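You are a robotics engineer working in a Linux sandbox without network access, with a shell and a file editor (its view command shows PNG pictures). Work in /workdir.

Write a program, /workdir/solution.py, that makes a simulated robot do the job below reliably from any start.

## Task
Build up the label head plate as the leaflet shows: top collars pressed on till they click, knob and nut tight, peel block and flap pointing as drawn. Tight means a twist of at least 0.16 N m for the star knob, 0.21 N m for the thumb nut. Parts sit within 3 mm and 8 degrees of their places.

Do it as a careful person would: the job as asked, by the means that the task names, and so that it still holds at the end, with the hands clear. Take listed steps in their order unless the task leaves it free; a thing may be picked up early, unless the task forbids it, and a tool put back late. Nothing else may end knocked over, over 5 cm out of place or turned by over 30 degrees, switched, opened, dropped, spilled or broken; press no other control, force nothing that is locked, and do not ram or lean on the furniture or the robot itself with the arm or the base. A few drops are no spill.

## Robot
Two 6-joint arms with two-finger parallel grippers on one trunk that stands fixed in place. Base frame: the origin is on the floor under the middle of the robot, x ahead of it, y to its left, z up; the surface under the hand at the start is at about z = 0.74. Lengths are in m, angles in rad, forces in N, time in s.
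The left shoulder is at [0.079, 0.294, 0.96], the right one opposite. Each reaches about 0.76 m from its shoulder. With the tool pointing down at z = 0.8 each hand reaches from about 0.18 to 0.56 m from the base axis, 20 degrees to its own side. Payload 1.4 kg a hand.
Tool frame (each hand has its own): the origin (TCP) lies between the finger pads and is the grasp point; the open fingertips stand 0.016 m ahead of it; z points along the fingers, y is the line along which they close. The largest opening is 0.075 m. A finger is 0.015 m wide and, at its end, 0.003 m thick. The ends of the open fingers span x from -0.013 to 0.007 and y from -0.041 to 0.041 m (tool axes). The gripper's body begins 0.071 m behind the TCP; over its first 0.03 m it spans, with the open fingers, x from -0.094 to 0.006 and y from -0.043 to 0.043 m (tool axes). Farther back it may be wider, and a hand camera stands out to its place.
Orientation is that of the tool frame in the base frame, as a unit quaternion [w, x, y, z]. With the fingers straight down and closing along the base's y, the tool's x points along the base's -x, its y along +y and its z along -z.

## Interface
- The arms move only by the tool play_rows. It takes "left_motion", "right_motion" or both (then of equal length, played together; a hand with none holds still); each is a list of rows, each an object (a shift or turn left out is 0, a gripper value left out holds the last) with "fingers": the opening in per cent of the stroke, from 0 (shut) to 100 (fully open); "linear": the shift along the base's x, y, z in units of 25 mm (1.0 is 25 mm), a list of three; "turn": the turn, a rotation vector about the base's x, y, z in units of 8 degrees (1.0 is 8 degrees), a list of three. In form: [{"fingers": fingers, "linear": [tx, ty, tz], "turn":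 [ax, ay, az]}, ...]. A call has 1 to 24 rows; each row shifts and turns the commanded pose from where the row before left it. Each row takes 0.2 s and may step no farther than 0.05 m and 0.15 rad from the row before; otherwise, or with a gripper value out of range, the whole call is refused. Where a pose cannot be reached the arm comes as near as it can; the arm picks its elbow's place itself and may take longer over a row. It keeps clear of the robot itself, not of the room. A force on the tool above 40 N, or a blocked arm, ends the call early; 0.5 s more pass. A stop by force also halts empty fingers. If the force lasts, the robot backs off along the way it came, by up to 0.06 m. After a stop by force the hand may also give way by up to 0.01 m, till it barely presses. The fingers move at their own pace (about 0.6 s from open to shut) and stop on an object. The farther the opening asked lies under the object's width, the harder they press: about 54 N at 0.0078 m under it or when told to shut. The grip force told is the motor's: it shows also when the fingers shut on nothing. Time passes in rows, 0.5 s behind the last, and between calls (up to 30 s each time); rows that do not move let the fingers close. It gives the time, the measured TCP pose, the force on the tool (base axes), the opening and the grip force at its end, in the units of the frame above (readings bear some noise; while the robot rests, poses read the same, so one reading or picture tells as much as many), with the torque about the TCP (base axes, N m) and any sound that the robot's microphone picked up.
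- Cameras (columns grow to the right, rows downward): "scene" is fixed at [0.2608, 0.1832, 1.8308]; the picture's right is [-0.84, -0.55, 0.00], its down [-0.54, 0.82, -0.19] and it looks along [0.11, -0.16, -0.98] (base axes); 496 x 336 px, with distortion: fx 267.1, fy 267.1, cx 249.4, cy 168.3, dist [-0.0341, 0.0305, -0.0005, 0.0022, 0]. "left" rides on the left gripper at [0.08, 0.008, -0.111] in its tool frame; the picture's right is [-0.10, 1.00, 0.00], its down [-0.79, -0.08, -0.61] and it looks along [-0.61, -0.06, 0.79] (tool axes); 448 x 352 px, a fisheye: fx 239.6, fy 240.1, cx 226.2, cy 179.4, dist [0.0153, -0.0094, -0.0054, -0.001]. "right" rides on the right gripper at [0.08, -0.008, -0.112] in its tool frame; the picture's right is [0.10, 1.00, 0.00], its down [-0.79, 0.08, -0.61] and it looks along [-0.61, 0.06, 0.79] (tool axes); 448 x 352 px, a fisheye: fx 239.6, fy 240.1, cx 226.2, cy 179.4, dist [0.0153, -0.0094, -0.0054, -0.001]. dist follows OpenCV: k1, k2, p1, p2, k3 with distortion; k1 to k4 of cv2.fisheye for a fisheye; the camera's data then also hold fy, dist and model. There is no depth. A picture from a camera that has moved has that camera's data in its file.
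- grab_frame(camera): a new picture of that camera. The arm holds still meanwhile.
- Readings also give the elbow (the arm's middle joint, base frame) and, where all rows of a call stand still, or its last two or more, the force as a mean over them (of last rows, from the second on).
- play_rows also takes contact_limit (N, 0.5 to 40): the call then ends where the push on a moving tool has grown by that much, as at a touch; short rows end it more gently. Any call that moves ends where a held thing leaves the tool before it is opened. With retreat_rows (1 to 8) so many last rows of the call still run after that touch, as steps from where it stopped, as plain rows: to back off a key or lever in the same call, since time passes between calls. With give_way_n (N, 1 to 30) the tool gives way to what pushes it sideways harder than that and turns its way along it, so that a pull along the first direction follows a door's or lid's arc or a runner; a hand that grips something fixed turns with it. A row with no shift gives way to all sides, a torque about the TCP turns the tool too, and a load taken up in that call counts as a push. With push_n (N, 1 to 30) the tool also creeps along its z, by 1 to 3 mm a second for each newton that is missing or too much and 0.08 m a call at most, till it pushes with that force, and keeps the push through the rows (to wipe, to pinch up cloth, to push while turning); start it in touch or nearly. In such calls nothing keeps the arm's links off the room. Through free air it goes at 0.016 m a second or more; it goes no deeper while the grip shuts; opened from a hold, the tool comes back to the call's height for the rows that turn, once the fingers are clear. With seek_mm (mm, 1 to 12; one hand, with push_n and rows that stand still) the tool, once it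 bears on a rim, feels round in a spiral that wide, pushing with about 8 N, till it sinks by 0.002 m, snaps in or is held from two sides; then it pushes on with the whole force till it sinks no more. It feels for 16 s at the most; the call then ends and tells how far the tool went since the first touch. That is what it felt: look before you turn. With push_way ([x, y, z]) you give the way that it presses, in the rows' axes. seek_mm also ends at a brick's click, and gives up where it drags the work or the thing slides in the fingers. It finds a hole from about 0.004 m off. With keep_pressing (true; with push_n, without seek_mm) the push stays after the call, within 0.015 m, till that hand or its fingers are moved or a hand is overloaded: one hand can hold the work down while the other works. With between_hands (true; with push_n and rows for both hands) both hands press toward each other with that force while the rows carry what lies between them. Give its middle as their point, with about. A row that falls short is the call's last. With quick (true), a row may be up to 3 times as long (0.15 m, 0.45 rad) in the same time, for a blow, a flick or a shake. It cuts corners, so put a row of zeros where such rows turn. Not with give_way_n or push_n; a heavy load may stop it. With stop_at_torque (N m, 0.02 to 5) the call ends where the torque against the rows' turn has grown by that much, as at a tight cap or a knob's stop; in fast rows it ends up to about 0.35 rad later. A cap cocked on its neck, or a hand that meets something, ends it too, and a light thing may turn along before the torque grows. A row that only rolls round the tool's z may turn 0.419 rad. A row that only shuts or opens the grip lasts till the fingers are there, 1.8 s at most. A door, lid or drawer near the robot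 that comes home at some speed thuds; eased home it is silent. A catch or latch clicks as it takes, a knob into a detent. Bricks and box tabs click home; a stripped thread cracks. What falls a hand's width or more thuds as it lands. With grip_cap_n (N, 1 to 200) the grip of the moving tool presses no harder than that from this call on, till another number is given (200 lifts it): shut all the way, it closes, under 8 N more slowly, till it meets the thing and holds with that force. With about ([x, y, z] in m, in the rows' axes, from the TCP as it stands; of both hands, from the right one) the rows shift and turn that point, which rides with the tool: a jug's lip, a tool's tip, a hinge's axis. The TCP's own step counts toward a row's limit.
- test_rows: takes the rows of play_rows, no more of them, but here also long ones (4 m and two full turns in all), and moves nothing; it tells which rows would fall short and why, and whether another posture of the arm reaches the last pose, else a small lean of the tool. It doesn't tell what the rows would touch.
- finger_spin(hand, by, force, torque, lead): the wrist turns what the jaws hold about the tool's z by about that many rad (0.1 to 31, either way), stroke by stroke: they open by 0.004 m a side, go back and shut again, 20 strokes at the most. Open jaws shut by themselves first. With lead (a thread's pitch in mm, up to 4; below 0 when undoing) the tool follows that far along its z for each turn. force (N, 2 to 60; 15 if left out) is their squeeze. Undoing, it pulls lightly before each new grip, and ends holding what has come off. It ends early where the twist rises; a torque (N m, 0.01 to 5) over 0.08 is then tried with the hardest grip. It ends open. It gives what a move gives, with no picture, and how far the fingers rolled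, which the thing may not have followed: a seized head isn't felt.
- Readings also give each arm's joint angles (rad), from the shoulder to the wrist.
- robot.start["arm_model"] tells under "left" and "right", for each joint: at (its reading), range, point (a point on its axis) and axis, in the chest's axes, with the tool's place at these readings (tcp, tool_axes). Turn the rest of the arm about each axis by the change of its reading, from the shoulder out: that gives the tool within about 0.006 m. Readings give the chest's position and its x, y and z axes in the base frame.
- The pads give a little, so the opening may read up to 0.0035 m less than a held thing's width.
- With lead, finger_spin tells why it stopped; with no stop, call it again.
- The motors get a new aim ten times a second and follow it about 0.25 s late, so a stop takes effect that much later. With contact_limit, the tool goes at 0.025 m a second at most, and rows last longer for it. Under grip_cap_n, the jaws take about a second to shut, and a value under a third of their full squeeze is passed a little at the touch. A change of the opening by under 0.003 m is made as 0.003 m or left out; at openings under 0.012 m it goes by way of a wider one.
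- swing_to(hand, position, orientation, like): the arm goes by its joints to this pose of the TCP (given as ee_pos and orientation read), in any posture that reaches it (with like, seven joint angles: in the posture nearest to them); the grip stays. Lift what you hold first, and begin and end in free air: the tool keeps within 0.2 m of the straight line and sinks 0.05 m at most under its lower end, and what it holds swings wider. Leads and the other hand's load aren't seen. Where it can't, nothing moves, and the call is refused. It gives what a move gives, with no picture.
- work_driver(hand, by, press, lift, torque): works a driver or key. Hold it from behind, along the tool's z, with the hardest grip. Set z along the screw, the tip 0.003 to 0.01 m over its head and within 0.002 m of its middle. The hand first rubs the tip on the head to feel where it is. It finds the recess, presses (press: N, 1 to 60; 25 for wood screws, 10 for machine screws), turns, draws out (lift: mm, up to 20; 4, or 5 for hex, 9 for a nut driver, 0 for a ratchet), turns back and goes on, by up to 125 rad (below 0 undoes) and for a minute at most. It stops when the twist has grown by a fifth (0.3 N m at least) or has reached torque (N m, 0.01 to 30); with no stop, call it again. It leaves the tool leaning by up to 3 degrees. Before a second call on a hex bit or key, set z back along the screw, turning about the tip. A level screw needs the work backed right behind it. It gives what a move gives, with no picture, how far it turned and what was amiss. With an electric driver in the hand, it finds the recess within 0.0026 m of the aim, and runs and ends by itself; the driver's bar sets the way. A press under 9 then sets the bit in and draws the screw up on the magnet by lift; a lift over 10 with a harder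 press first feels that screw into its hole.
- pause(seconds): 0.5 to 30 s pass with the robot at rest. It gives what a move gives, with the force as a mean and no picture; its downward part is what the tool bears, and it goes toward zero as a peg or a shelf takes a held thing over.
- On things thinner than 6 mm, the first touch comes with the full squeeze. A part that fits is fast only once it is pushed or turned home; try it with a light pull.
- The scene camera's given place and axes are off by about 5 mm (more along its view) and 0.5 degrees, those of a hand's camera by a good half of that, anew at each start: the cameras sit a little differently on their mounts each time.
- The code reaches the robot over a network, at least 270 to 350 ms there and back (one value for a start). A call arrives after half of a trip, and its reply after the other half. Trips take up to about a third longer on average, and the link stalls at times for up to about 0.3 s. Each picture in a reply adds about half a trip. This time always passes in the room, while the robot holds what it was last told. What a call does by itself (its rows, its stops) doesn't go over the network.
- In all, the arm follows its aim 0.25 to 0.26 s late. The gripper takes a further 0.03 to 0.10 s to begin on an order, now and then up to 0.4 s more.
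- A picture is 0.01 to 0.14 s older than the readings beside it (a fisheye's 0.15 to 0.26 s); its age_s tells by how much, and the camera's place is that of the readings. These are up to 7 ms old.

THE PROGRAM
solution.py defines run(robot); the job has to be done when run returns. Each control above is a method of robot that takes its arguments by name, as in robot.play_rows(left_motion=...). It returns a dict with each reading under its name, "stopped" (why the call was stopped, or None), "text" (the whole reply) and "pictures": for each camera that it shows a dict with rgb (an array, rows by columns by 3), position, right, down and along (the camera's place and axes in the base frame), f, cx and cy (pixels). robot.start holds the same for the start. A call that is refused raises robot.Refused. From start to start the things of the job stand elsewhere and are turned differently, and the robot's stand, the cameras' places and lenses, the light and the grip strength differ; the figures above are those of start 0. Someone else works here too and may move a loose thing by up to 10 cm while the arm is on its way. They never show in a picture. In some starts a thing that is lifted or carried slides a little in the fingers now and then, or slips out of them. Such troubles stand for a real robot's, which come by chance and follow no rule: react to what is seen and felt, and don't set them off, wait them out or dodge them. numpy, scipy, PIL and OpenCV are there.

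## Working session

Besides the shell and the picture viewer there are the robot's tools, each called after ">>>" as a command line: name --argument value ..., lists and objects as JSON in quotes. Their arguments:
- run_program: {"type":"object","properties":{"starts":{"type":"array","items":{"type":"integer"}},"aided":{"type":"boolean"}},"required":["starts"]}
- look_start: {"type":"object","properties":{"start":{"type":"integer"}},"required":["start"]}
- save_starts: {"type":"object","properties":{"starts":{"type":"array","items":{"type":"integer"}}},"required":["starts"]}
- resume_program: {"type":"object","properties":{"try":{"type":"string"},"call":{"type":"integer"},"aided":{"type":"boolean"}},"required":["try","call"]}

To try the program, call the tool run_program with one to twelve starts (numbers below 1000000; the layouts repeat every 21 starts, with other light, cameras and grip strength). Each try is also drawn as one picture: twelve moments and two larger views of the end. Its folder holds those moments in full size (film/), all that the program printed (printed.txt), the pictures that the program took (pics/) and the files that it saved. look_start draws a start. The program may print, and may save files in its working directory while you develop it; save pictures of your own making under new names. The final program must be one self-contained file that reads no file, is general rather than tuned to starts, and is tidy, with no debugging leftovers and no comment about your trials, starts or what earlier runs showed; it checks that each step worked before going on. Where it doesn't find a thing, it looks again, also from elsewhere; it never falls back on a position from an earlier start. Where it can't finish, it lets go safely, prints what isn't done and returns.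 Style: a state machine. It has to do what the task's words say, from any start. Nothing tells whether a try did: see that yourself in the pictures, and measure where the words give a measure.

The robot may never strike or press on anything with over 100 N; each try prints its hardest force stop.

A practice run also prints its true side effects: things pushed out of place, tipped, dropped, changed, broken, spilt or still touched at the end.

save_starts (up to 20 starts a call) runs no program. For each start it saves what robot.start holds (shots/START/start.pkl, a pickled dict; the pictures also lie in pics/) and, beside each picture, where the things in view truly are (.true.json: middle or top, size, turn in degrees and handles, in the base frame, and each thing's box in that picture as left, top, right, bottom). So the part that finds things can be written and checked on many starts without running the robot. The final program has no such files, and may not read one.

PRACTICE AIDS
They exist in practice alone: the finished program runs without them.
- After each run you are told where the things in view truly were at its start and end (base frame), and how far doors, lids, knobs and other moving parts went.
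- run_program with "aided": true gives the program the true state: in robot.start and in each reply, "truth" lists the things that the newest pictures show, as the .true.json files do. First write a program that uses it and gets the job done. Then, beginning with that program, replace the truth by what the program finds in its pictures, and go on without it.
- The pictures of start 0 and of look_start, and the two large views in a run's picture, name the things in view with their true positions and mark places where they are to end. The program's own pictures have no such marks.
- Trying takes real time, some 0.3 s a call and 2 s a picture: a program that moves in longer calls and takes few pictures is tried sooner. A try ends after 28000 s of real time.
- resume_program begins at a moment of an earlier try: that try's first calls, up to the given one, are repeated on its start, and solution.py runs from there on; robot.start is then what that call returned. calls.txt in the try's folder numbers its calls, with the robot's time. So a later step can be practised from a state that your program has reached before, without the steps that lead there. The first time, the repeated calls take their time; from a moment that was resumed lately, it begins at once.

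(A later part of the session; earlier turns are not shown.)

```bash
cd /workdir && ls && wc -l src/*.py && cat build.sh && cat src/00_head.py src/10_geometry.py src/20_belief.py src/30_shapes.py
```

```text
build.sh
dev
pics
runs
shots
solution.py
src
src_bak_027
start0
tmp
tools_e.py
tools_m.py
    14 src/00_head.py
   181 src/10_geometry.py
   119 src/20_belief.py
   253 src/30_shapes.py
   389 src/40_vision.py
   200 src/50_arm.py
   286 src/60_bench.py
   282 src/70_plan.py
   190 src/80_skills.py
   364 src/90_job.py
  2278 total
#!/bin/sh
# build.sh final | dev | exp FILE | lib
cd /workdir
case $1 in
 final) cat src/*.py > solution.py;;
 dev) cat src/*.py dev/harness.py $2 > solution.py;;
 lib) cat src/*.py > tmp/sol.$$; mv tmp/sol.$$ tmp/sol.py;;
esac
"""Builds up the label head plate in the order of its leaflet."""

import collections
import enum
import itertools
import math
import re

import cv2
import numpy as np
from scipy.ndimage import gaussian_filter1d
from scipy.spatial import ConvexHull
from scipy.spatial.transform import Rotation

# ----------------------------------------------------------------------------------------------
# Geometry
# ----------------------------------------------------------------------------------------------

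MM = 0.001
DEG = math.pi / 180
UP = np.array([0.0, 0.0, 1.0])
TOOL_DOWN = np.diag([-1.0, 1.0, -1.0])


def rotation(vector):
    return cv2.Rodrigues(np.asarray(vector, float))[0]


def rotation_vector(matrix):
    return Rotation.from_matrix(matrix).as_rotvec()


def wrap(angle, period=2 * math.pi):
    return (angle + period / 2) % period - period / 2


def unit(vectors):
    return vectors / np.maximum(np.linalg.norm(vectors, axis=-1, keepdims=True), 1e-12)


def direction(angle):
    return np.array([math.cos(angle), math.sin(angle), 0.0])


def bearing(vector):
    return math.atan2(vector[1], vector[0])


def angle_between(first, second):
    return math.acos(np.clip(unit(first) @ unit(second), -1, 1))


class Pose:
    """A rigid placement: rotation matrix R and position p."""

    def __init__(self, R, p):
        self.R, self.p = np.array(R, float), np.array(p, float)

    @classmethod
    def level(cls, position, yaw=0.0):
        return cls(rotation(UP * yaw), position)

    @classmethod
    def tool(cls, position, heading, tilt=0.0):
        """Fingers down, their tips leaning by tilt towards heading, the camera on the other side."""
        return cls(rotation(UP * heading) @ rotation([0, -tilt, 0]) @ TOOL_DOWN, position)

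    def __matmul__(self, other):
        return Pose(self.R @ other.R, self.R @ other.p + self.p)

    def inverse(self):
        return Pose(self.R.T, -self.R.T @ self.p)

    def apply(self, points):
        return np.asarray(points) @ self.R.T + self.p

    def local(self, points):
        return (np.asarray(points) - self.p) @ self.R

    def shifted(self, shift):
        return Pose(self.R, self.p + shift)

    def raised(self, height):
        return self.shifted(UP * height)

    def turned(self, point, angle):
        """Turned about the vertical through the point."""
        return Pose.level(point, angle) @ self.shifted(-point)

    def nudged(self, twist):
        return Pose(rotation(twist[3:]) @ self.R, self.p + twist[:3])

    def twist_to(self, other):
        return np.r_[other.p - self.p, rotation_vector(other.R @ self.R.T)]

    @property
    def yaw(self):
        return bearing(self.R[:, 0])

    @property
    def lean(self):
        return angle_between(self.R[:, 2], UP)


class Solid:
    """A convex volume around the given corners."""

    def __init__(self, corners):
        self.corners = np.asarray(corners, float)
        planes = np.unique(ConvexHull(self.corners).equations.round(6), axis=0)
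        self.normals, self.offsets = planes[:, :3], planes[:, 3]

    def distance(self, points):
        """A lower bound of each point's distance; negative inside."""
        return (points @ self.normals.T + self.offsets).max(axis=-1)

    def hides(self, eye, points, margin):
        """Whether the volume, grown by margin, lies between the eye and each point."""
        start = self.normals @ eye + self.offsets - margin
        slope = (points - eye) @ self.normals.T
        crossing = -start / np.where(np.abs(slope) < 1e-12, 1e-12, slope)
        enter = np.where(slope < 0, crossing, 0.0).max(axis=-1)
        leave = np.where(slope >= 0, crossing, 1.0).min(axis=-1)
        return np.maximum(enter, 0.0) < np.minimum(leave, 1.0)


class Chain:
    """Nominal kinematics of one arm: a turret, three parallel pitch joints, a yaw and a roll."""

    JOINTS = [0, 1, 3, 4, 5, 6]

    def __init__(self, model, chest):
        self.zero = np.array(model["at"])[self.JOINTS]
        self.limits = np.array(model["range"])[self.JOINTS]
        self.points = chest.apply(np.array(model["point"])[self.JOINTS])
        self.axes = unit(np.array(model["axis"])[self.JOINTS] @ chest.R.T)
        axes = Rotation.from_matrix(np.array(model["tool_axes"]).T).as_matrix()
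        self.tool = chest @ Pose(axes, model["tcp"])
        self.base = self.points[0]
        self.outward = np.cross(self.axes[1], UP)
        wrist = self.points[5] + self.axes[5] * ((self.points[4] - self.points[5]) @ self.axes[5])
        self.wrist_in_tool = self.tool.local(wrist)
        flat = [complex((p - self.base) @ self.outward, p[2]) for p in (*self.points[1:4], wrist)]
        self.shoulder = flat[0]
        self.links = np.diff(flat)
        self.wrist_zero = self._wrist_angles(self.tool.R, self.outward)

    def frames(self, joints):
        """The tool's pose, and each joint's point and axis."""
        link, points, axes = Pose(np.eye(3), np.zeros(3)), [], []
        for point, axis, angle in zip(self.points, self.axes, joints - self.zero):
            points.append(link.apply(point))
            axes.append(link.R @ axis)
            turn = rotation(axis * angle)
            link = link @ Pose(turn, point - turn @ point)
        return link @ self.tool, np.array(points), np.array(axes)

    def forward(self, joints):
        return self.frames(joints)[0]

    @staticmethod
    def _wrist_angles(R, outward):
        """Pitch, sideways swing and roll of the tool relative to the arm's plane."""
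        across = np.cross(UP, outward)
        along = R[:, 2]
        return np.array([math.atan2(along @ outward, -along[2]),
                         math.asin(np.clip(along @ across, -1, 1)),
                         math.atan2(R[:, 0] @ across, R[:, 1] @ across)])

    def solve(self, pose):
        """Elbow-up joint angles for a pose, and the stretch that is left (below 0: out of reach)."""
        wrist = pose.apply(self.wrist_in_tool) - self.base * [1, 1, 0]
        outward = unit(wrist * [1, 1, 0])
        pitch, swing, roll = self._wrist_angles(pose.R, outward) - self.wrist_zero
        span = complex(wrist @ outward, wrist[2]) - self.shoulder - self.links[2] * np.exp(1j * pitch)
        upper, fore = np.abs(self.links[:2])
        spare = upper + fore - abs(span)
        rise = math.acos(np.clip((upper ** 2 + abs(span) ** 2 - fore ** 2) / (2 * upper * abs(span)), -1, 1))
        upper_link = span / abs(span) * np.exp(1j * rise) * upper
        first = np.angle(upper_link / self.links[0])
        second = np.angle((span - upper_link) / self.links[1])
        signs = np.sign([self.axes[0] @ UP, -1, -1, -1, self.axes[4] @ self.outward,
                         self.axes[5] @ self.tool.R[:, 2]])
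        change = [wrap(bearing(outward) - bearing(self.outward)), first, second - first, pitch - second,
                  swing, roll]
        joints = self.zero + signs * change
        joints[5] = wrap(joints[5])
        return joints, spare

    def limited(self, joints):
        return np.clip(joints, self.limits[:, 0] + 2.5 * DEG, self.limits[:, 1] - 2.5 * DEG)

    def room(self, joints):
        """The least angle to a joint's stop."""
        return min((joints - self.limits[:, 0]).min(), (self.limits[:, 1] - joints).min())


# ----------------------------------------------------------------------------------------------
# Belief: one Kalman filter over the arms' calibration and the poses of all things
# ----------------------------------------------------------------------------------------------

def spread(across, vertical, lean, yaw):
    """Standard deviations of a pose, given in mm and degrees."""
    return np.array([across * MM, across * MM, vertical * MM, lean * DEG, lean * DEG, yaw * DEG])


class Variable:
    """Six numbers of the belief: a Pose or a vector."""

    def __init__(self, value, slot):
        self.value, self.slot = value, slot

    def set(self, origin, change):
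        self.value = origin.nudged(change) if isinstance(origin, Pose) else origin + change


class Belief:
    def __init__(self):
        self.variables = []
        self.covariance = np.zeros((0, 0))

    def new(self, value, sigma):
        size = len(self.covariance)
        variable = Variable(value, slice(size, size + 6))
        self.variables.append(variable)
        self.covariance = np.pad(self.covariance, (0, 6))
        self.loosen(variable, sigma)
        return variable

    def loosen(self, variable, sigma):
        self.covariance[variable.slot, variable.slot] += np.diag(np.square(sigma))

    def fade(self, variable, kept, sigma):
        """Keeps only a share of each number's past; the rest is new and unknown by sigma."""
        self.covariance[variable.slot] *= kept[:, None]
        self.covariance[:, variable.slot] *= kept
        self.loosen(variable, sigma * np.sqrt(1 - kept ** 2))

    def reset(self, variable, value, sigma):
        variable.value = value
        self.fade(variable, np.zeros(6), sigma)

    def redefine(self, variable, function, inputs):
        """Makes the variable stand for a pose that is a function of other variables."""
        jacobian = self.jacobian(function, inputs)
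        variable.value = function()
        self.covariance[variable.slot] = jacobian @ self.covariance
        self.covariance[:, variable.slot] = self.covariance @ jacobian.T

    def jacobian(self, function, inputs, step=1e-5):
        jacobian, pose = np.zeros((6, len(self.covariance))), function()
        for variable in inputs:
            origin = variable.value
            for column, change in enumerate(np.eye(6) * step, variable.slot.start):
                variable.set(origin, change)
                jacobian[:, column] = pose.twist_to(function()) / step
            variable.value = origin
        return jacobian

    def uncertainty(self, function, inputs):
        jacobian = self.jacobian(function, inputs)
        return jacobian @ self.covariance @ jacobian.T

    def fuse(self, function, inputs, measured, information, slope=np.zeros(6)):
        """Takes in a measurement of a pose, whose cost is quadratic in the twist from `measured`."""
        origins = [variable.value for variable in self.variables]
        change = np.zeros(len(self.covariance))
        for _ in range(2):
            jacobian = self.jacobian(function, inputs)
            shared = self.covariance @ jacobian.T
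            gain = shared @ np.linalg.inv(np.eye(6) + information @ jacobian @ shared)
            change = -gain @ (slope + information @ (measured.twist_to(function()) - jacobian @ change))
            for variable, origin in zip(self.variables, origins):
                variable.set(origin, change[variable.slot])
        self.covariance -= gain @ information @ shared.T
        self.covariance = (self.covariance + self.covariance.T) / 2


class Thing:
    """A rigid thing that stands free, sits on another thing or is held by an arm."""

    def __init__(self, shape, belief):
        self.shape, self.belief = shape, belief
        self.variable = belief.new(Pose.level(np.zeros(3)), np.zeros(6))
        self.parent = None
        self.found = False

    @property
    def pose(self):
        return self.parent.pose @ self.variable.value if self.parent else self.variable.value

    @property
    def inputs(self):
        return {self.variable} | (self.parent.inputs if self.parent else set())

    def put(self, pose, sigma, parent=None):
        self.parent, self.found = parent, True
        self.belief.reset(self.variable, pose, sigma)

    def attach(self, parent):
        """Hands the thing over to another parent, right where it is."""
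        if parent:
            self.belief.redefine(self.variable, lambda: parent.pose.inverse() @ self.pose,
                                 self.inputs | parent.inputs)
        else:
            self.belief.redefine(self.variable, lambda: self.pose, self.inputs)
        self.parent = parent

    def loosen(self, sigma):
        self.belief.loosen(self.variable, sigma)

    def constrain(self, pose, sigma):
        """Takes in what is known of the pose in the parent's frame; an infinite sigma leaves it open."""
        self.belief.fuse(lambda: self.variable.value, {self.variable}, pose, np.diag(1 / np.square(sigma)))


# ----------------------------------------------------------------------------------------------
# Shapes (sizes in mm; a part's origin is under the middle of its hole, the plate's on its top face)
# ----------------------------------------------------------------------------------------------

TABLE = 0.740
TRAY_FLOOR = TABLE + 4 * MM
TRAY_RIM = TABLE + 14 * MM
PLATE_TOP = TABLE + 15 * MM
TIPPED = 7 * DEG


def circle(diameter, x=0.0, y=0.0, sides=28):
    angles = np.arange(sides) * 2 * math.pi / sides
    return np.c_[np.cos(angles), np.sin(angles)] * diameter / 2 / math.cos(math.pi / sides) + [x, y]


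def star(radius, swell, lobes, sides=40):
    angles = np.arange(sides) * 2 * math.pi / sides
    return np.c_[np.cos(angles), np.sin(angles)] * (radius + swell * np.cos(lobes * angles))[:, None]


def rectangle(length, width, x=0.0, y=0.0):
    return np.array([[-1, -1], [1, -1], [1, 1], [-1, 1]]) * [length / 2, width / 2] + [x, y]


def at_height(points, height):
    return np.c_[points[:, :2], np.full(len(points), height)]


def trace(corners, spacing):
    """Evenly spaced points on a counter-clockwise polygon, with their outward normals."""
    points, normals = [], []
    for start, end in zip(corners, np.roll(corners, -1, axis=0)):
        count = max(1, round(np.linalg.norm(end - start) / spacing))
        points += [start + (end - start) * (k + 0.5) / count for k in range(count)]
        normals += [np.cross(unit(end - start), UP)] * count
    return np.array(points), np.array(normals)


def ring_edges(points, normals, soft):
    return points, normals, np.cross(UP, normals), np.full(len(points), soft)


class Prism(Solid):
    def __init__(self, outline, low, high, bevel=0.0, spacing=2.5):
        outline = np.asarray(outline, float) * MM
        self.low, self.high, self.bevel = low * MM, high * MM, bevel * MM
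        self.top = at_height(outline, self.high)
        super().__init__(np.r_[self.top, at_height(outline, self.low)])
        self.rim, self.outward = trace(self.top, spacing * MM)
        self.side_normals = np.cross(unit(np.roll(self.top, -1, axis=0) - self.top), UP)
        self.levels = np.arange(self.low + spacing * MM, self.high - spacing * MM / 2, spacing * MM)

    def edges(self, eye, creases):
        """Points, outward normals and tangents of the edges that show, and which are bevels seen face on."""
        found = []
        for level, way in ((self.high, UP), (self.low, -UP)):
            rim = at_height(self.rim, level)
            frontal, above = ((eye - rim) * self.outward).sum(axis=1), (eye - rim) @ way
            side, end, bevel = frontal > 0, above > 0, frontal + above > 0
            outline = rim - self.bevel * np.where((bevel != end)[:, None], self.outward, way)
            middle = rim - self.bevel * (self.outward + way) / 2
            found += [ring_edges(outline[side != end], self.outward[side != end], False),
                      ring_edges(middle[side & end & creases], self.outward[side & end & creases], True)]
        front = ((eye - self.top) * self.side_normals).sum(axis=1) > 0
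        for k in np.flatnonzero(front != np.roll(front, 1)):
            count = len(self.levels)
            normal = unit(self.side_normals[k] + self.side_normals[k - 1])
            found.append((np.c_[np.tile(self.top[k, :2], (count, 1)), self.levels],
                          np.tile(normal, (count, 1)), np.tile(UP, (count, 1)), np.zeros(count, bool)))
        return map(np.concatenate, zip(*found))


class Shape:
    """Prisms with holes in their underside, and the same in their top unless `top_holes` are given. It looks the
    same after a turn by `period`, and upside down if `reversible`. `colour` is its brightness, warmth and
    greenness relative to the table; the lowest prism may have a `foot_colour` of its own."""

    def __init__(self, name, prisms, holes=(), top_holes=None, period=0.0, colour=None, foot_colour=None,
                 reversible=False, extras=()):
        self.name, self.prisms, self.period = name, prisms, period * DEG
        self.colour, self.foot_colour = colour, foot_colour
        self.reversible, self.oblong = reversible, period == 360
        self.solids = prisms + list(extras)
        self.height = max(prism.high for prism in prisms)
        ends = (holes, 0.0), (holes if top_holes is None else top_holes, self.height - prisms[-1].bevel / 2)
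        self.bottom_holes, self.top_holes = ([ring_edges(*trace(at_height(hole * MM, level), 2 * MM), True)
                                              for hole in outlines] for outlines, level in ends)
        self.corners = np.vstack([solid.corners for solid in self.solids])
        self.surface = np.vstack([at_height(prism.rim[::2], level) for prism in self.solids
                                  for level in np.arange(prism.high, max(prism.low, -MM), -10 * MM)])
        self.middle = (self.corners.min(axis=0) + self.corners.max(axis=0)) / 2
        self.radius = np.linalg.norm(self.corners[:, :2], axis=1).max()
        self.half_diagonal = np.linalg.norm(self.corners - self.middle, axis=1).max()
        self.mass_centre = np.average([prism.corners.mean(axis=0) for prism in prisms], axis=0,
                                      weights=[ConvexHull(prism.corners).volume for prism in prisms])

    def underside(self, pose):
        return pose.apply(self.corners)[:, 2].min()

    def lying(self, attitude, point):
        """The pose in which the shape, turned to this attitude, rests on the point."""
        pose = Pose(attitude, point - attitude @ self.middle)
        return pose.raised(point[2] - self.underside(pose))

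    def mass_height(self, attitude):
        """How high the centre of mass is when the shape touches the ground in this attitude."""
        return ((self.mass_centre - self.corners) @ attitude[2]).max()

    def level_attitudes(self, step, flipped=False):
        """The upright attitudes whose outlines differ by about `step`, and if asked those upside down."""
        period = math.pi if self is PLATE else self.period
        yaws = np.linspace(0, period, max(1, round(period / max(step / self.radius, 6 * DEG))), False)
        rolls = [0, math.pi][:1 + (flipped and not self.reversible)]
        return Rotation.from_euler("ZX", list(itertools.product(yaws, rolls))).as_matrix()

    def tipped_attitudes(self):
        """A grid of the other ways in which it may come to lie."""
        if self.oblong:
            return Rotation.from_euler("ZYX", list(itertools.product(
                range(0, 360, round(0.6 / self.radius)), (-12, 0, 12), range(0, 180 if self.reversible else 360, 45))),
                degrees=True).as_matrix()
        return Rotation.from_euler("ZXZ", [
            (yaw, lean, spin) for lean in range(18, 91 if self.reversible else 163, 18)
            for yaw in np.linspace(0, 360, 1 + round(20 * math.sin(lean * DEG)), False)
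            for spin in ((0, 24, 48) if self is STAR_KNOB else (0,))], degrees=True).as_matrix()

    def edges(self, eye):
        found = self.top_holes * bool(eye[2] > self.height) + self.bottom_holes * bool(eye[2] < 0)
        for prism in self.prisms:
            points, normals, tangents, soft = prism.edges(eye, self is not PLATE)
            shown = np.ones(len(points), bool)
            for other in self.solids:
                if other is not prism:
                    beside = at_height(points + normals * MM, 0) + UP * np.clip(
                        points[:, 2:], prism.low + MM, prism.high - MM)
                    shown &= ~other.hides(eye, points, -0.2 * MM) & (other.distance(beside) > 0)
            found.append((points[shown], normals[shown], tangents[shown], soft[shown]))
        return map(np.concatenate, zip(*found))


POSTS = [(-118, 46), (-78, -42), (-22, 46)]
PIN, STUD, FLAP_POST, SHAFT = (-4, -44), (50, -44), (116, -44), (92, 42)
DIGITS = [(-91.2, 28.8), (-51.3, -61.1), (4.8, 27.4)]
BRASS = (-0.18, 0.46, 0.02)

PLATE = Shape("plate", [Prism(rectangle(300, 170), -10, 0, spacing=5)], period=360, extras=[
    *(Prism(circle(10, *post, sides=8), 0, 53) for post in POSTS),
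    Prism(circle(8, *PIN, sides=8), 0, 25.5), Prism(circle(8, *STUD, sides=8), 0, 33),
    Prism(rectangle(8, 8, *FLAP_POST), 0, 29.5),
    Prism(rectangle(12, 12, *SHAFT), 0, 33), Prism(circle(8, *SHAFT, sides=8), 33, 53)])
FLAT_COLLAR = Shape("flat collar", [Prism(circle(36.2), 0, 12, bevel=0.5)], [circle(10.6, sides=16)],
                    colour=(0.72, 0.08, -0.09), reversible=True)
GUIDE_ROLLER = Shape("guide roller", [Prism(circle(23), 0, 26, bevel=0.5)], [circle(10.6, sides=16)],
                     colour=(-1.05, 0.04, -0.09), reversible=True)
CLIP_COLLAR = Shape("clip-on collar", [Prism(circle(36), 0, 5), Prism(circle(22), 5, 19, bevel=0.6)],
                    [circle(10.6, sides=16)], [], colour=(0.55, 0.08, -0.09))
DRIVE_ROLLER = Shape("drive roller", [Prism(circle(44), 0, 34)], [rectangle(13, 13)],
                     period=90, colour=(0.0, -0.41, -0.01), reversible=True)
CLAMP_DISC = Shape("clamp disc", [Prism(circle(34.3), 0, 9, bevel=0.65)], [circle(8.8, sides=16)],
                   colour=(0.36, 0.06, -0.08), reversible=True)
STAR_KNOB = Shape("star knob", [Prism(circle(17.8), 0, 7, bevel=0.8), Prism(star(17, 2, 5), 7, 19, bevel=0.55)],
                  [circle(9, sides=16)], [circle(11.3, sides=16)], period=72,
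                  colour=(-0.75, 0.07, -0.09), foot_colour=BRASS)
PEEL_BLOCK = Shape("peel block",
                   [Prism([(-18, -12.25), (89.5, -12.25), (89.5, -6), (68, 12.25), (-18, 12.25)], 0, 18)],
                   [circle(8.4, sides=16), circle(8.4, 54, sides=16)], period=360, colour=(0.04, 0.10, -0.09))
THUMB_NUT = Shape("thumb nut", [Prism(circle(16), 0, 6), Prism(circle(27.3), 6, 16)], [circle(9, sides=16)],
                  colour=BRASS)
FLAP = Shape("flap", [Prism(rectangle(40.5, 3, 30.25), 1, 25), Prism(circle(21.9), 0, 26, bevel=0.5)],
             [rectangle(8.5, 8.5)], period=360, colour=(0.15, 0.25, -0.11), reversible=True)

FINGER = np.array([(7, 0, 16), (7, 3, 16), (-5, 0, 16), (-5, 3, 16), (7, 25, -54), (7, 25, -70), (7, 0, -70),
                   (-60, 0, -60), (-60, 25, -60), (-20, 0, -3)]) * MM
FINGERS = [Solid(FINGER), Solid(FINGER * [1, -1, 1])]
PALM = Solid(np.array([(x, side * y, z) for x in (-94, 8) for side in (-1, 1)
                       for y, z in ((46, -64), (62, -170))]) * MM)
HAND_CAMERA = Solid(np.array([(x, y, z) for x in (62, 100) for y in (-22, 22) for z in (-102, -140)]) * MM)
PAD = np.array([0, 0, 10]) * MM


def hand_solids(tool, gap):
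    half = tool.R[:, 1] * gap / 2
    return [(FINGERS[0], tool.shifted(half)), (FINGERS[1], tool.shifted(-half)), (PALM, tool)]


def grip_at(point, heading, tilt=0.0):
    """The tool's pose with the ends of its pads on both sides of the point."""
    tool = Pose.tool(point, heading, tilt)
    return tool.shifted(-tool.R @ PAD)


class Grip:
    """Where a shape is taken, what the opening then reads, the headings that suit it (None: any), and how
    high the fingertips stay over its underside."""

    def __init__(self, x, height, width, headings=None, clearance=1.5):
        self.point, self.width, self.clearance = np.array([x, 0, height]) * MM, width * MM, clearance * MM
        self.headings = headings and np.array(headings) * DEG


GRIPS = {FLAT_COLLAR: Grip(0, 8, 34.3), GUIDE_ROLLER: Grip(0, 17, 21.5), CLIP_COLLAR: Grip(0, 15, 20.8, clearance=8.5),
         DRIVE_ROLLER: Grip(0, 22, 42.8), CLAMP_DISC: Grip(0, 7.5, 32), STAR_KNOB: Grip(0, 13, 34.4),
         PEEL_BLOCK: Grip(27, 11, 23.6, [0, 180]), THUMB_NUT: Grip(0, 11, 26.5),
         FLAP: Grip(0, 16, 20.8, [0, 180, 12, -12, 160, -160, 144, -144])}


def tipped_grip(shape, pose, skew):
    """A level grip across the widest prism of a tipped part, turned from square by `skew` degrees. An oblong
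    part is only taken by its top, so that it will slide off the lower finger when the hand lies on its side."""
    prism = max(shape.prisms, key=lambda prism: np.ptp(prism.top[:, 1]))
    heading = skew + bearing(pose.R[:, 0 if shape.oblong else 2]) / DEG
    closing, upward = direction((heading + 90) * DEG) @ pose.R, pose.R[2]
    heading -= pose.yaw / DEG * shape.oblong
    spans = shape.corners @ closing
    grip = Grip(GRIPS[shape].point[0] / MM, (prism.low + prism.high) / 2 / MM, np.ptp(spans) / MM - 1.5,
                [heading, heading + 180] if shape.oblong or pose.lean < math.pi - TIPPED else None, 2.0)
    grip.point += closing * ((spans.min() + spans.max()) / 2 - grip.point @ closing)
    if shape.oblong:
        near = np.linalg.norm((prism.rim - grip.point)[:, :2], axis=1) < 15 * MM
        top = max((at_height(prism.rim[near], level) @ upward).max() for level in (prism.low, prism.high))
        grip.point += upward * max(0.0, top - 3 * MM - grip.point @ upward)
    return grip


class Step:
    """One step of the leaflet. The part meets posts at the heights `entries`, slides down to `rest`
    and ends at `seat`. `yaws` are the turns on the plate that are right (None: any). While it feels for
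    a post, it rocks by `rocking` degrees for each millimetre that it circles."""

    def __init__(self, shape, place, entries, seat, rest=None, yaws=None, rocking=0.0, clicks=False, twist=None):
        self.shape, self.place, self.entries = shape, np.array([*place, 0]) * MM, np.array(entries) * MM
        self.seat, self.rest = seat * MM, (seat if rest is None else rest) * MM
        self.any_yaw = yaws is None
        self.yaws = np.array(range(0, 360, 10) if yaws is None else yaws) * DEG
        self.rocking, self.clicks, self.twist = rocking * DEG / MM, clicks, twist

    def on_plate(self, height, yaw=0.0):
        return Pose.level(self.place + UP * height, yaw)


THREAD_PITCH = 1.25 * MM
LEAFLET = [*(Step(FLAT_COLLAR, post, [53], 0) for post in POSTS),
           *(Step(GUIDE_ROLLER, post, [53], 12) for post in POSTS),
           *(Step(CLIP_COLLAR, post, [53], 38, rest=39, clicks=True) for post in POSTS),
           Step(DRIVE_ROLLER, SHAFT, [53, 33], 0, yaws=[0, 90, 180, 270], rocking=2.5),
           Step(CLAMP_DISC, SHAFT, [53], 34),
           Step(STAR_KNOB, SHAFT, [53], 43, rest=51, twist=0.16),
           Step(PEEL_BLOCK, PIN, [33, 25.5], 0, yaws=[0], rocking=0.8),
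           Step(THUMB_NUT, STUD, [33], 18, rest=25, twist=0.21),
           Step(FLAP, FLAP_POST, [29.5], 0, yaws=[0], rocking=2.5)]
```

```bash
cd /workdir && cat src/70_plan.py src/80_skills.py
```

```text
# ----------------------------------------------------------------------------------------------
# Planning: grasps, placings, and where to pull the plate
# ----------------------------------------------------------------------------------------------

PICK_ROOM, RELEASE_ROOM, TIGHT_ROOM, FREE_ROOM = 22 * MM, 12 * MM, 8 * MM, 20 * MM
APPROACH = 55 * MM
TILTS = np.array([0, 8, 16, 22, 28, 33, 38]) * DEG
RIGHTING_TILTS = np.arange(-36, 49, 6) * DEG
EASY_REACH = 0.44
CLICK_FORCE = 26.0
HANDLES = np.array([*((*post, 30) for post in POSTS), (*PIN, 15)]) * MM
GYRATION = 0.1


def crowding(tool, gap, obstacles):
    """The cost of the hand's nearness to other things; infinite if it would touch them."""
    solids = hand_solids(tool, gap) + [(HAND_CAMERA, tool)]
    room = min(solid.distance(pose.local(obstacles)).min(initial=1.0) for solid, pose in solids)
    return math.inf if room < 2 * MM else max(0.0, 2 - room / (5 * MM))


def rim_cost(table_map, clearances, tool, opening):
    """The cost of a fingertip near a tray's rim; infinite if the fingers would close on the rim."""
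    if tool.apply(FINGER)[:, 2].min() > TRAY_RIM:
        return 0.0
    tips = tool.apply([PAD + [0, side * (opening / 2 + 2 * MM), 0] for side in (-1, 1)])
    inner, outer = np.sort(table_map.read(clearances, tips))
    if inner < 0 and outer > -8 * MM and outer - inner > 12 * MM:
        return math.inf
    return 2.0 * (inner < 8 * MM and outer > -12 * MM)


def swing_of(arm, tool):
    """How far the hand is turned from the arm's plane, counter-clockwise."""
    return wrap(bearing(tool.R[:, 1]) - math.pi / 2 - arm.azimuth(tool.p))


def awkwardness(arm, tool):
    return (swing_of(arm, tool) / (60 * DEG)) ** 2 + angle_between(tool.R[:, 2], -UP) / (15 * DEG)


def overreach(arm, low, high):
    """The cost of working with a nearly straight arm, whose force readings and aim are poor."""
    spare = min(arm.spare(low), arm.spare(high))
    return math.inf if spare < 0 else max(0.0, 2 - spare / (16 * MM)) ** 2


class Grasp:
    """One way for an arm to take a part: the heading is relative to the part, if that is oblong."""

    def __init__(self, arm, part, grip, heading, tilt, room):
        self.arm, self.part, self.grip, self.heading, self.tilt = arm, part, grip, heading, tilt
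        self.origin = part.pose
        self.opening = min(STROKE, grip.width + room)

    def tool_at(self, pose):
        shape = self.part.shape
        tool = grip_at(pose.apply(self.grip.point), self.heading + pose.yaw * shape.oblong, self.tilt)
        return tool.raised(max(0.0, shape.underside(pose) + self.grip.clearance - tool.apply(FINGER)[:, 2].min()))

    @property
    def tool(self):
        return self.tool_at(self.part.pose)


def hand_side(shape, hold):
    """Where the hand is in the frame of a part that it holds; for an oblong part, across its length."""
    return unit(-hold.R[2] * [not shape.oblong, 1, 1] + [0, 1e-3, 0])


def grasps(bench, part, pose, cramped=False):
    """The grasps that are in reach and clear with the part at this pose, with their costs, cheapest first.
    A tipped part is best taken from the side of its top."""
    shape, tipped, options = part.shape, pose.lean > TIPPED, []
    point = at_height(pose.apply([shape.middle]), shape.underside(pose))[0]
    obstacles, grips = bench.obstacles(point, part), {0: GRIPS[shape]}
    if tipped:
        obstacles = np.r_[obstacles, bench.ground(point)]
        grips = {skew: tipped_grip(shape, pose, skew) for skew in (range(-75, 91, 15) if cramped else [0])}
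    for arm, (skew, grip) in itertools.product(bench.arms, grips.items()):
        headings = grip.headings
        if headings is None:
            headings = arm.azimuth(point) + np.arange(-90, 91, 15) * DEG
        if arm.calibrated and arm.radius(point) < 0.7 and grip.width + TIGHT_ROOM < STROKE:
            options += [(abs(skew) / 5, Grasp(arm, part, grip, heading, tilt, TIGHT_ROOM if cramped else PICK_ROOM))
                        for heading in headings for tilt in (RIGHTING_TILTS if tipped else TILTS)]
    rated, clearances = [], bench.map.clearances(bench.plate.pose)
    for cost, grasp in options:
        tool = grasp.tool_at(pose)
        cost += overreach(grasp.arm, tool, tool.raised(APPROACH)) / 2
        if cost < math.inf:
            cost += awkwardness(grasp.arm, tool) + crowding(tool, grasp.opening, obstacles)
            cost += rim_cost(bench.map, clearances, tool, grasp.opening)
            upper = hand_side(shape, tool.inverse() @ pose)[2]
            cost += max(0.0, math.acos(abs(upper) if shape.reversible else upper) - 40 * DEG) / (3 * DEG)
            rated.append((cost, grasp))
    rated = sorted((item for item in rated if item[0] < math.inf), key=lambda item: item[0])
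    return rated if rated or cramped else grasps(bench, part, pose, True)


def best_placing(bench, arm, part, hold, step):
    """The cost and the yaw of the best way to fit the part, held as `hold` in the tool's frame."""
    plate = bench.plate.pose
    obstacles = bench.obstacles(plate.apply(step.place + UP * step.seat), part)
    tools = [(plate @ step.on_plate(step.rest, yaw) @ hold.inverse(), yaw) for yaw in step.yaws]
    best = math.inf, None
    for cost, tool, yaw in sorted(((awkwardness(arm, tool), tool, yaw) for tool, yaw in tools), key=lambda item: item[0]):
        if cost < best[0]:
            cost += 1.5 * overreach(arm, tool, tool.raised(hover_height(step) - step.rest))
        if cost < best[0]:
            cost += crowding(tool, GRIPS[part.shape].width + RELEASE_ROOM, obstacles)
            if step.clicks:
                cost += max(0.0, -trunk_room(arm.reading_for(arm.straining(tool, -UP * CLICK_FORCE))) / (3 * MM) - 10)
            best = min(best, (cost, yaw), key=lambda item: item[0])
    return best


def hover_height(step):
    return max(step.entries[0] + 20 * MM, 70 * MM)


def best_grasp(bench, part, pose, step, shunned=()):
    """The cost of the best grasp with which the part goes straight to its place, and that grasp."""
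    best = math.inf, None
    for cost, grasp in grasps(bench, part, pose):
        cost += 1.5 * sum(abs(wrap(grasp.heading - heading, math.pi)) < 25 * DEG for heading in shunned)
        if cost < best[0] and grasp.arm.radius(bench.plate.pose.apply(step.place)) < 0.62:
            cost += best_placing(bench, grasp.arm, part, grasp.tool_at(pose).inverse() @ pose, step)[0]
            best = min(best, (cost, grasp), key=lambda item: item[0])
    return best


def free_points(bench, arm, part, step, room):
    """Points on the bare table with room around them, the handiest for this arm and the step first."""
    points = bench.map.points.reshape(*TableMap.CELLS, 3)[::5, ::5].reshape(-1, 3)
    goal = bench.plate.pose.apply(step.place)
    fitter = min(bench.arms, key=lambda each: each.radius(goal))
    points = points[(bench.map.read(room, points) > min(part.shape.half_diagonal, 28 * MM) + FREE_ROOM)
                    & (points[:, 0] > 0.27) & (arm.radius(points) < 0.56) & (fitter.radius(points) < 0.56)]
    cost = np.abs(fitter.radius(points) - 0.36) + np.abs(arm.radius(points) - 0.4)
    points = points[np.argsort(cost + 0.2 * np.linalg.norm(points - goal, axis=1))][:120]
    return points[::1 + len(points) // 45]


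def withdrawn(tool):
    """The pose in which a hand that lies on its side has drawn its lower finger from under a part."""
    return tool.shifted(-45 * MM * tool.R[2, 1] * unit(tool.R[:, 1] * [1, 1, 0]))


def over_table(tool, gap, height=0.0):
    """How far the tool has to rise for its fingers to be at least this high over the table."""
    lowest = min(pose.apply(solid.corners)[:, 2].min() for solid, pose in hand_solids(tool, gap)[:2])
    return max(0.0, TABLE + height - lowest)


def righting_attitudes(shape, side):
    """The attitudes, the most upright first, to which a hand on this side of a part can turn it over the table,
    and in which it stays or falls towards upright when it is let go."""
    axis, step = unit(np.cross(side, UP)), 3 * DEG
    leans = np.arange(0, math.pi, step)
    if shape.reversible and side[2] < 0:
        leans, step = math.pi - leans, -step
    return [rotation(axis * lean) for lean in leans if abs(angle_between(side, UP) - lean) < 66 * DEG
            and np.diff([shape.mass_height(rotation(axis * (lean + k * step))) for k in range(3)]).min() > 0]


def resting_pose(bench, arm, part, step, gap, tipped):
    """A pose on the bare table at which the arm can leave the held part, as upright as the hand allows."""
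    shape, hold, opening = part.shape, part.variable.value, gap + RELEASE_ROOM
    from_plate = PLATE.prisms[0].distance(at_height(bench.plate.pose.local(bench.map.points), -MM))
    room = np.minimum(bench.room(), from_plate.reshape(TableMap.CELLS))
    spots = [(point, np.r_[bench.obstacles(point), bench.ground(point)])
             for point in free_points(bench, arm, part, step, room)]
    for attitude, (point, obstacles) in itertools.product(righting_attitudes(shape, hand_side(shape, hold)), spots):
        rated = []
        for yaw in np.arange(0, 360, 30) * DEG:
            pose = shape.lying(rotation(UP * yaw) @ attitude, point)
            pose = pose.raised(over_table(pose @ hold.inverse(), gap))
            tool = pose @ hold.inverse()
            if (bench.map.read(room, pose.apply(shape.surface)).min() > FREE_ROOM - 5 * MM
                    and overreach(arm, tool, tool.raised(APPROACH)) < 2):
                opened = tool.raised(over_table(tool, opening, 2.5 * MM))
                nearness = max(crowding(each, opening, obstacles) for each in (opened, withdrawn(opened)))
                rated.append((awkwardness(arm, tool) / 2 + nearness, pose))
        rated = sorted((item for item in rated if item[0] < math.inf), key=lambda item: item[0])
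        rated = [(cost + best_grasp(bench, part, shape.lying(rotation(UP * pose.yaw), point), step)[0], pose)
                 for cost, pose in rated[:None if shape.oblong else 1]]
        cost, pose = min(rated, key=lambda item: item[0], default=(math.inf, None))
        if pose and (tipped or cost < math.inf):
            return pose
    return None


def placed(states, points):
    """Points of the plate's frame on the table, for plate states (x, y, yaw) of any batch shape."""
    turn = np.exp(1j * states[..., 2:])
    flat = states[..., :1] + 1j * states[..., 1:2] + turn * (points[:, 0] + 1j * points[:, 1])
    return np.stack([flat.real, flat.imag, np.zeros(flat.shape)], axis=-1)


def pulled(states, handle, shifts):
    """The plate's states after its handle is shifted a little; friction makes its middle trail behind."""
    before = placed(states, handle[None])[..., 0, :2]
    lever = before - states[..., :2]
    turn = (lever[..., 0] * shifts[..., 1] - lever[..., 1] * shifts[..., 0]) / (GYRATION ** 2 + handle @ handle)
    turned = np.concatenate([np.zeros(shifts.shape), (states[..., 2] + turn)[..., None]], axis=-1)
    turned[..., :2] = before + shifts - placed(turned, handle[None])[..., 0, :2]
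    return turned


def toil(bench, steps, states):
    """How hard the steps are with the plate in each of these states."""
    total = 0.0
    for step in steps:
        places = placed(states, (step.place + GRIPS[step.shape].point * (not step.any_yaw))[None])[..., 0, :]
        parts = bench.loose(step.shape)
        strict = step.twist or step.shape in (PEEL_BLOCK, FLAP)
        costs = []
        for arm in bench.arms:
            stretch = np.maximum(arm.radius(places) - EASY_REACH + 0.02 * bool(step.twist), 0.0)
            fetching = np.mean([np.clip(15 * (arm.radius(part.pose.p) - 0.53), 0, 2) for part in parts] or [0])
            costs.append(stretch * (100 if strict else 6) + np.maximum(stretch - 0.09, 0.0) * 100 + fetching)
        total = total + np.min(costs, axis=0) + 100 * np.maximum((0.3 if strict else 0.28) - places[..., 0], 0.0)
    return total


def plate_state(bench):
    return np.array([*bench.plate.pose.p[:2], bench.plate.pose.yaw])


class Leeway:
    """The room that the plate has on the table."""

    OUTLINE = np.r_[PLATE.prisms[0].rim[::5], PLATE.prisms[0].top]

    def __init__(self, bench):
        self.map, self.grid = bench.map, bench.room()
        self.at_first = self.map.read(self.grid, placed(plate_state(bench), self.OUTLINE))

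    def room(self, states):
        """The least clearance in each state; a point that is tight from the first only counts if it gets tighter."""
        room = self.map.read(self.grid, placed(states, self.OUTLINE))
        return np.where(room < self.at_first - 4 * MM, room, np.inf).min(axis=-1)


def best_pull(bench, steps, last):
    """The arm, handle and shift of a pull that is worth its while, alone or with one more after it; or None."""
    start, leeway = plate_state(bench)[None], Leeway(bench)
    handles = HANDLES if any(step.shape is PEEL_BLOCK for step in steps) else HANDLES[:len(POSTS)]
    ways = np.array([direction(angle)[:2] for angle in np.arange(0, 360, 15) * DEG]) * 0.015

    def pulls(states):
        """All clear straight pulls from the states: origin, arm, handle, shift, effort and the new state."""
        for (side, arm), (number, handle) in itertools.product(enumerate(bench.arms), enumerate(handles[:, :2])):
            now, shifts = np.repeat(states, len(ways), axis=0), np.tile(ways, (len(states), 1))
            origins, room = np.repeat(np.arange(len(states)), len(ways)), np.full(len(now), 30 * MM)
            for count in range(1, 25):
                grip = placed(now, handle[None])[:, 0]
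                now = pulled(now, handle, shifts)
                room = np.minimum(room, leeway.room(now))
                clear = (room > 7 * MM) & (arm.radius(grip) < 0.56) & (grip[:, 0] > 0.26)
                now, shifts, origins, room = now[clear], shifts[clear], origins[clear], room[clear]
                if count % 2 == 0:
                    effort = 1 + 0.03 * count + (30 * MM - room) / (15 * MM)
                    yield np.c_[origins, np.full((len(now), 2), [side, number]), shifts * count, effort, now]

    first = np.vstack(list(pulls(start)))
    if not len(first):
        return None
    costs = first[:, 5] + toil(bench, steps, first[:, 6:])
    first, costs = first[np.argsort(first[:, 5])], costs[np.argsort(first[:, 5])]
    _, distinct = np.unique(np.round(first[:, 6:] / [0.025, 0.025, 0.15]), axis=0, return_index=True)
    second = np.vstack(list(pulls(first[distinct, 6:])))
    origins = distinct[second[:, 0].astype(int)]
    if not last:
        np.minimum.at(costs, origins, first[origins, 5] + 0.5 + second[:, 5] + toil(bench, steps, second[:, 6:]))
    if costs.min() > toil(bench, steps, start)[0] - 0.5:
        return None
    _, side, number, *shift = first[costs.argmin(), :5]
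    return bench.arms[int(side)], handles[int(number)], np.array([*shift, 0.0])


# ----------------------------------------------------------------------------------------------
# Skills
# ----------------------------------------------------------------------------------------------

DRAG_FORCE, DRAG_GAIN = 8.0, 0.13 / MM
POST_OPENING = 55 * MM
ENTERED = 3.5 * MM
WIDTH_LEEWAY = 3.5 * MM
LEAST_SQUEEZE = 10.0
PRESS_FORCES = [8, 16, 21, 26, 30, 34]
SEATED_TWIST = 0.2
FIRM_TWIST = 0.5


def drag_plate(bench, arm, handle, shift):
    """Takes the plate by a post and slides it, stretch by stretch, for as long as its way looks clear."""
    plate, leeway = bench.plate, Leeway(bench)

    def least_tilt(point):
        return next((tilt for tilt in TILTS for tool in [grip_at(point, arm.azimuth(point), tilt)]
                     if overreach(arm, tool, tool.raised(APPROACH)) < 1), TILTS[-1])

    def tool_at(share):
        point = origin + shift * share
        return grip_at(point, arm.azimuth(point), np.interp(share, [0, 1], tilts))

    def state_with_post_at(point):
        state, step = plate_state(bench), (point - plate.pose.apply(handle))[:2] / 10
        for _ in range(10):
            state = pulled(state, handle[:2], step)
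        return state

    origin = plate.pose.apply(handle)
    tilts = [least_tilt(origin), least_tilt(origin + shift)]
    bench.use(arm)
    arm.travel(tool_at(0).raised(APPROACH), POST_OPENING)
    if not bench.observe(arm, plate).seen[plate] or np.linalg.norm(plate.pose.apply(handle) - origin) > 10 * MM:
        return
    origin = plate.pose.apply(handle)
    arm.slide(tool_at(0), 0.015)
    arm.set_gap(0.0)
    force = unit(shift) * DRAG_FORCE
    for share in [*np.linspace(0, 1, 1 + math.ceil(np.linalg.norm(shift) / 0.05))[1:], 1, 1]:
        goal = origin + shift * share
        if arm.gap < 4 * MM or leeway.room(state_with_post_at(goal)) < 0:
            break
        arm.slide(arm.straining(tool_at(share), force), 0.012, heed=0.0)
        state = state_with_post_at(arm.pose.apply(PAD))
        plate.put(Pose.level([*state[:2], PLATE_TOP], state[2]), spread(5, 0.5, 0.1, 4))
        bench.observe(arm, plate)
        miss = (goal - arm.pose.apply(PAD)) * [1, 1, 0]
        force += miss * DRAG_GAIN
        if (share == 1 and miss @ unit(shift) < 6 * MM) or np.linalg.norm(force) > 2.5 * DRAG_FORCE:
            break
    arm.relax()
    arm.set_gap(POST_OPENING)
    arm.slide(arm.pose.raised(APPROACH), 0.015)
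    plate.loosen(spread(4, 0, 0, 2))


class Hold:
    """A part in an arm's fingers, on its way to the place of a step."""

    def __init__(self, bench, grasp, step):
        self.bench, self.arm, self.part, self.grip, self.step = bench, grasp.arm, grasp.part, grasp.grip, step
        self.tipped, self.width = grasp.origin.lean > TIPPED, grasp.grip.width
        self.yaw = 0.0
        self.attempts = 0
        self.earlier_clicks = self.arm.clicks

    @property
    def clicked(self):
        return self.arm.clicks > self.earlier_clicks

    @property
    def firm(self):
        return abs(self.arm.gap - self.width) < WIDTH_LEEWAY and self.arm.squeeze > LEAST_SQUEEZE

    @property
    def height(self):
        """How high the part's underside is over the plate."""
        return self.bench.plate.pose.local(self.part.pose.apply(self.grip.point * [1, 1, 0]))[2]

    def tool_for(self, pose):
        return pose @ self.part.variable.value.inverse()

    def tool(self, height, turn=0.0):
        """The tool's pose that has the part upright at this height over its place."""
        return self.tool_for(self.bench.plate.pose @ self.step.on_plate(height, self.yaw + turn))

    def close(self):
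        """Shuts the fingers, which centre the part between them; tells whether they hold it."""
        self.arm.set_gap(0.0)
        if self.tipped and self.arm.gap > 5 * MM:
            self.width = self.arm.gap
        if self.firm:
            self.part.attach(self.arm)
            self.part.loosen(np.array([0.5 * MM, 3 * MM, 0.5 * MM, 1 * DEG, 0.7 * DEG, 1 * DEG]))
            held = self.part.variable.value
            self.part.constrain(held.shifted(held.apply(self.grip.point) * [0, -1, 0]),
                                np.array([np.inf, 0.3 * MM, np.inf, np.inf, np.inf, np.inf]))
        return self.firm

    def adopt_post(self):
        """Whether the part is on its post already; if so, it keeps its turn as far as the step allows."""
        step, pose = self.step, self.bench.plate.pose.inverse() @ self.part.pose
        self.yaw = min(step.yaws, key=lambda yaw: abs(wrap(yaw - pose.yaw)))
        return (not self.tipped and np.linalg.norm((pose.p - step.place)[:2]) < 4 * MM
                and self.height < step.entries[0] - ENTERED and abs(wrap(self.yaw - pose.yaw)) < 20 * DEG)

    def open(self):
        self.arm.relax()
        self.arm.set_gap(self.width + RELEASE_ROOM)

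    def look(self):
        """Follows the part and the plate; tells whether the plate is where it is believed to be."""
        return self.bench.observe(self.arm, self.bench.plate, self.part).seen[self.bench.plate] is not False

    def hover(self, height, aside):
        """Brings the part to rest over its place, in two ever shorter moves."""
        for above, pace in ((9 * MM, 0.006), (5 * MM, 0.002)):
            self.arm.slide(self.tool(height + above).shifted(aside), pace, heed=0.5)
            self.look()

    def wriggle(self, start, end, radius, push, aside=0.0):
        """Lowers the part in small circles, so that it finds its post, and ends with the given push."""
        heights = np.r_[np.arange(start, end, -0.6 * MM), np.full(round(1.5 * push), end)]
        forces = np.interp(range(len(heights)), [0.4 * len(heights), 0.8 * len(heights)], [0.0, push])
        poses = []
        for row, (height, force) in enumerate(zip(heights, forces)):
            swing = radius * min(1.0, (len(heights) - 1 - row) / 2)
            turn = swing * self.step.rocking * math.sin(0.86 * row)
            pose = self.tool(height, turn).shifted(aside + direction(1.26 * row) * swing)
            poses.append(self.arm.straining(pose, -UP * force))
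        self.arm.follow(poses + poses[-1:] * SETTLING_ROWS, heed=0.0)

    def touches(self, height):
        """Takes in that the part's underside bears on something at this height."""
        def on_plate():
            return self.bench.plate.pose.inverse() @ self.part.pose

        self.bench.belief.fuse(on_plate, self.part.inputs | self.bench.plate.inputs,
                               on_plate().raised(height - self.height), np.diag([0, 0, (1.0 * MM) ** -2, 0, 0, 0]))

    def press(self):
        """Pushes the part down ever harder, until it clicks; tells whether nothing cut the push short."""
        arm, tool = self.arm, self.tool(self.step.seat)
        done = all(self.clicked or arm.slide(arm.straining(tool, -UP * force), 0.012, heed=0.0)
                   for force in PRESS_FORCES)
        arm.relax()
        return done

    def free_turn(self, way):
        """How far the hand can turn the part about its post, counter-clockwise for a way of 1."""
        obstacles = self.bench.obstacles(self.tool(self.step.seat).p - UP * 10 * MM, self.part)
        for turn in np.arange(10, 200, 10) * DEG:
            tool = self.tool(self.step.rest, way * turn)
            if (abs(swing_of(self.arm, tool)) > 95 * DEG or not self.arm.reaches(tool)
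                    or crowding(tool, self.width + RELEASE_ROOM, obstacles) == math.inf):
                return turn - 10 * DEG
        return turn

    def screw(self, height, angle):
        """Turns the part clockwise down its thread until the twist rises; gives the angle that it went."""
        arm, before = self.arm, self.arm.pose
        way = eased(lambda share: self.tool(height - MM - share * angle / math.tau * THREAD_PITCH, -share * angle))
        arm.follow(way + way[-1:] * 2, heed=0.0, stop_at_torque=0.35)
        went = angle / 2 + wrap(-bearing((arm.pose.R @ before.R.T)[:, 0]) - angle / 2)
        self.yaw -= went
        return went

    def resists_pull(self):
        """Whether the part stays down under a light pull."""
        start, before = self.arm.pose, self.height
        self.arm.slide(start.raised(15 * MM), 0.006, heed=0.0)
        stays = self.height < before + 6 * MM
        if stays:
            self.arm.slide(start, 0.006, heed=0.0)
        return stays

    def tighten(self):
        """Twists on in small steps, till the twist is firm or grows no more; gives the greatest twist."""
        arm, twists = self.arm, [abs(self.arm.moment[2])]
        while max(twists) < FIRM_TWIST and (len(twists) < 5 or twists[-1] > max(twists[:-3]) + 0.03):
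            arm.follow([arm.target.nudged(np.r_[0, 0, 0, -2 * DEG * UP])] * 3, heed=0.0)
            twists.append(abs(arm.moment[2]))
            self.yaw -= 2 * DEG
        return max(twists)
```

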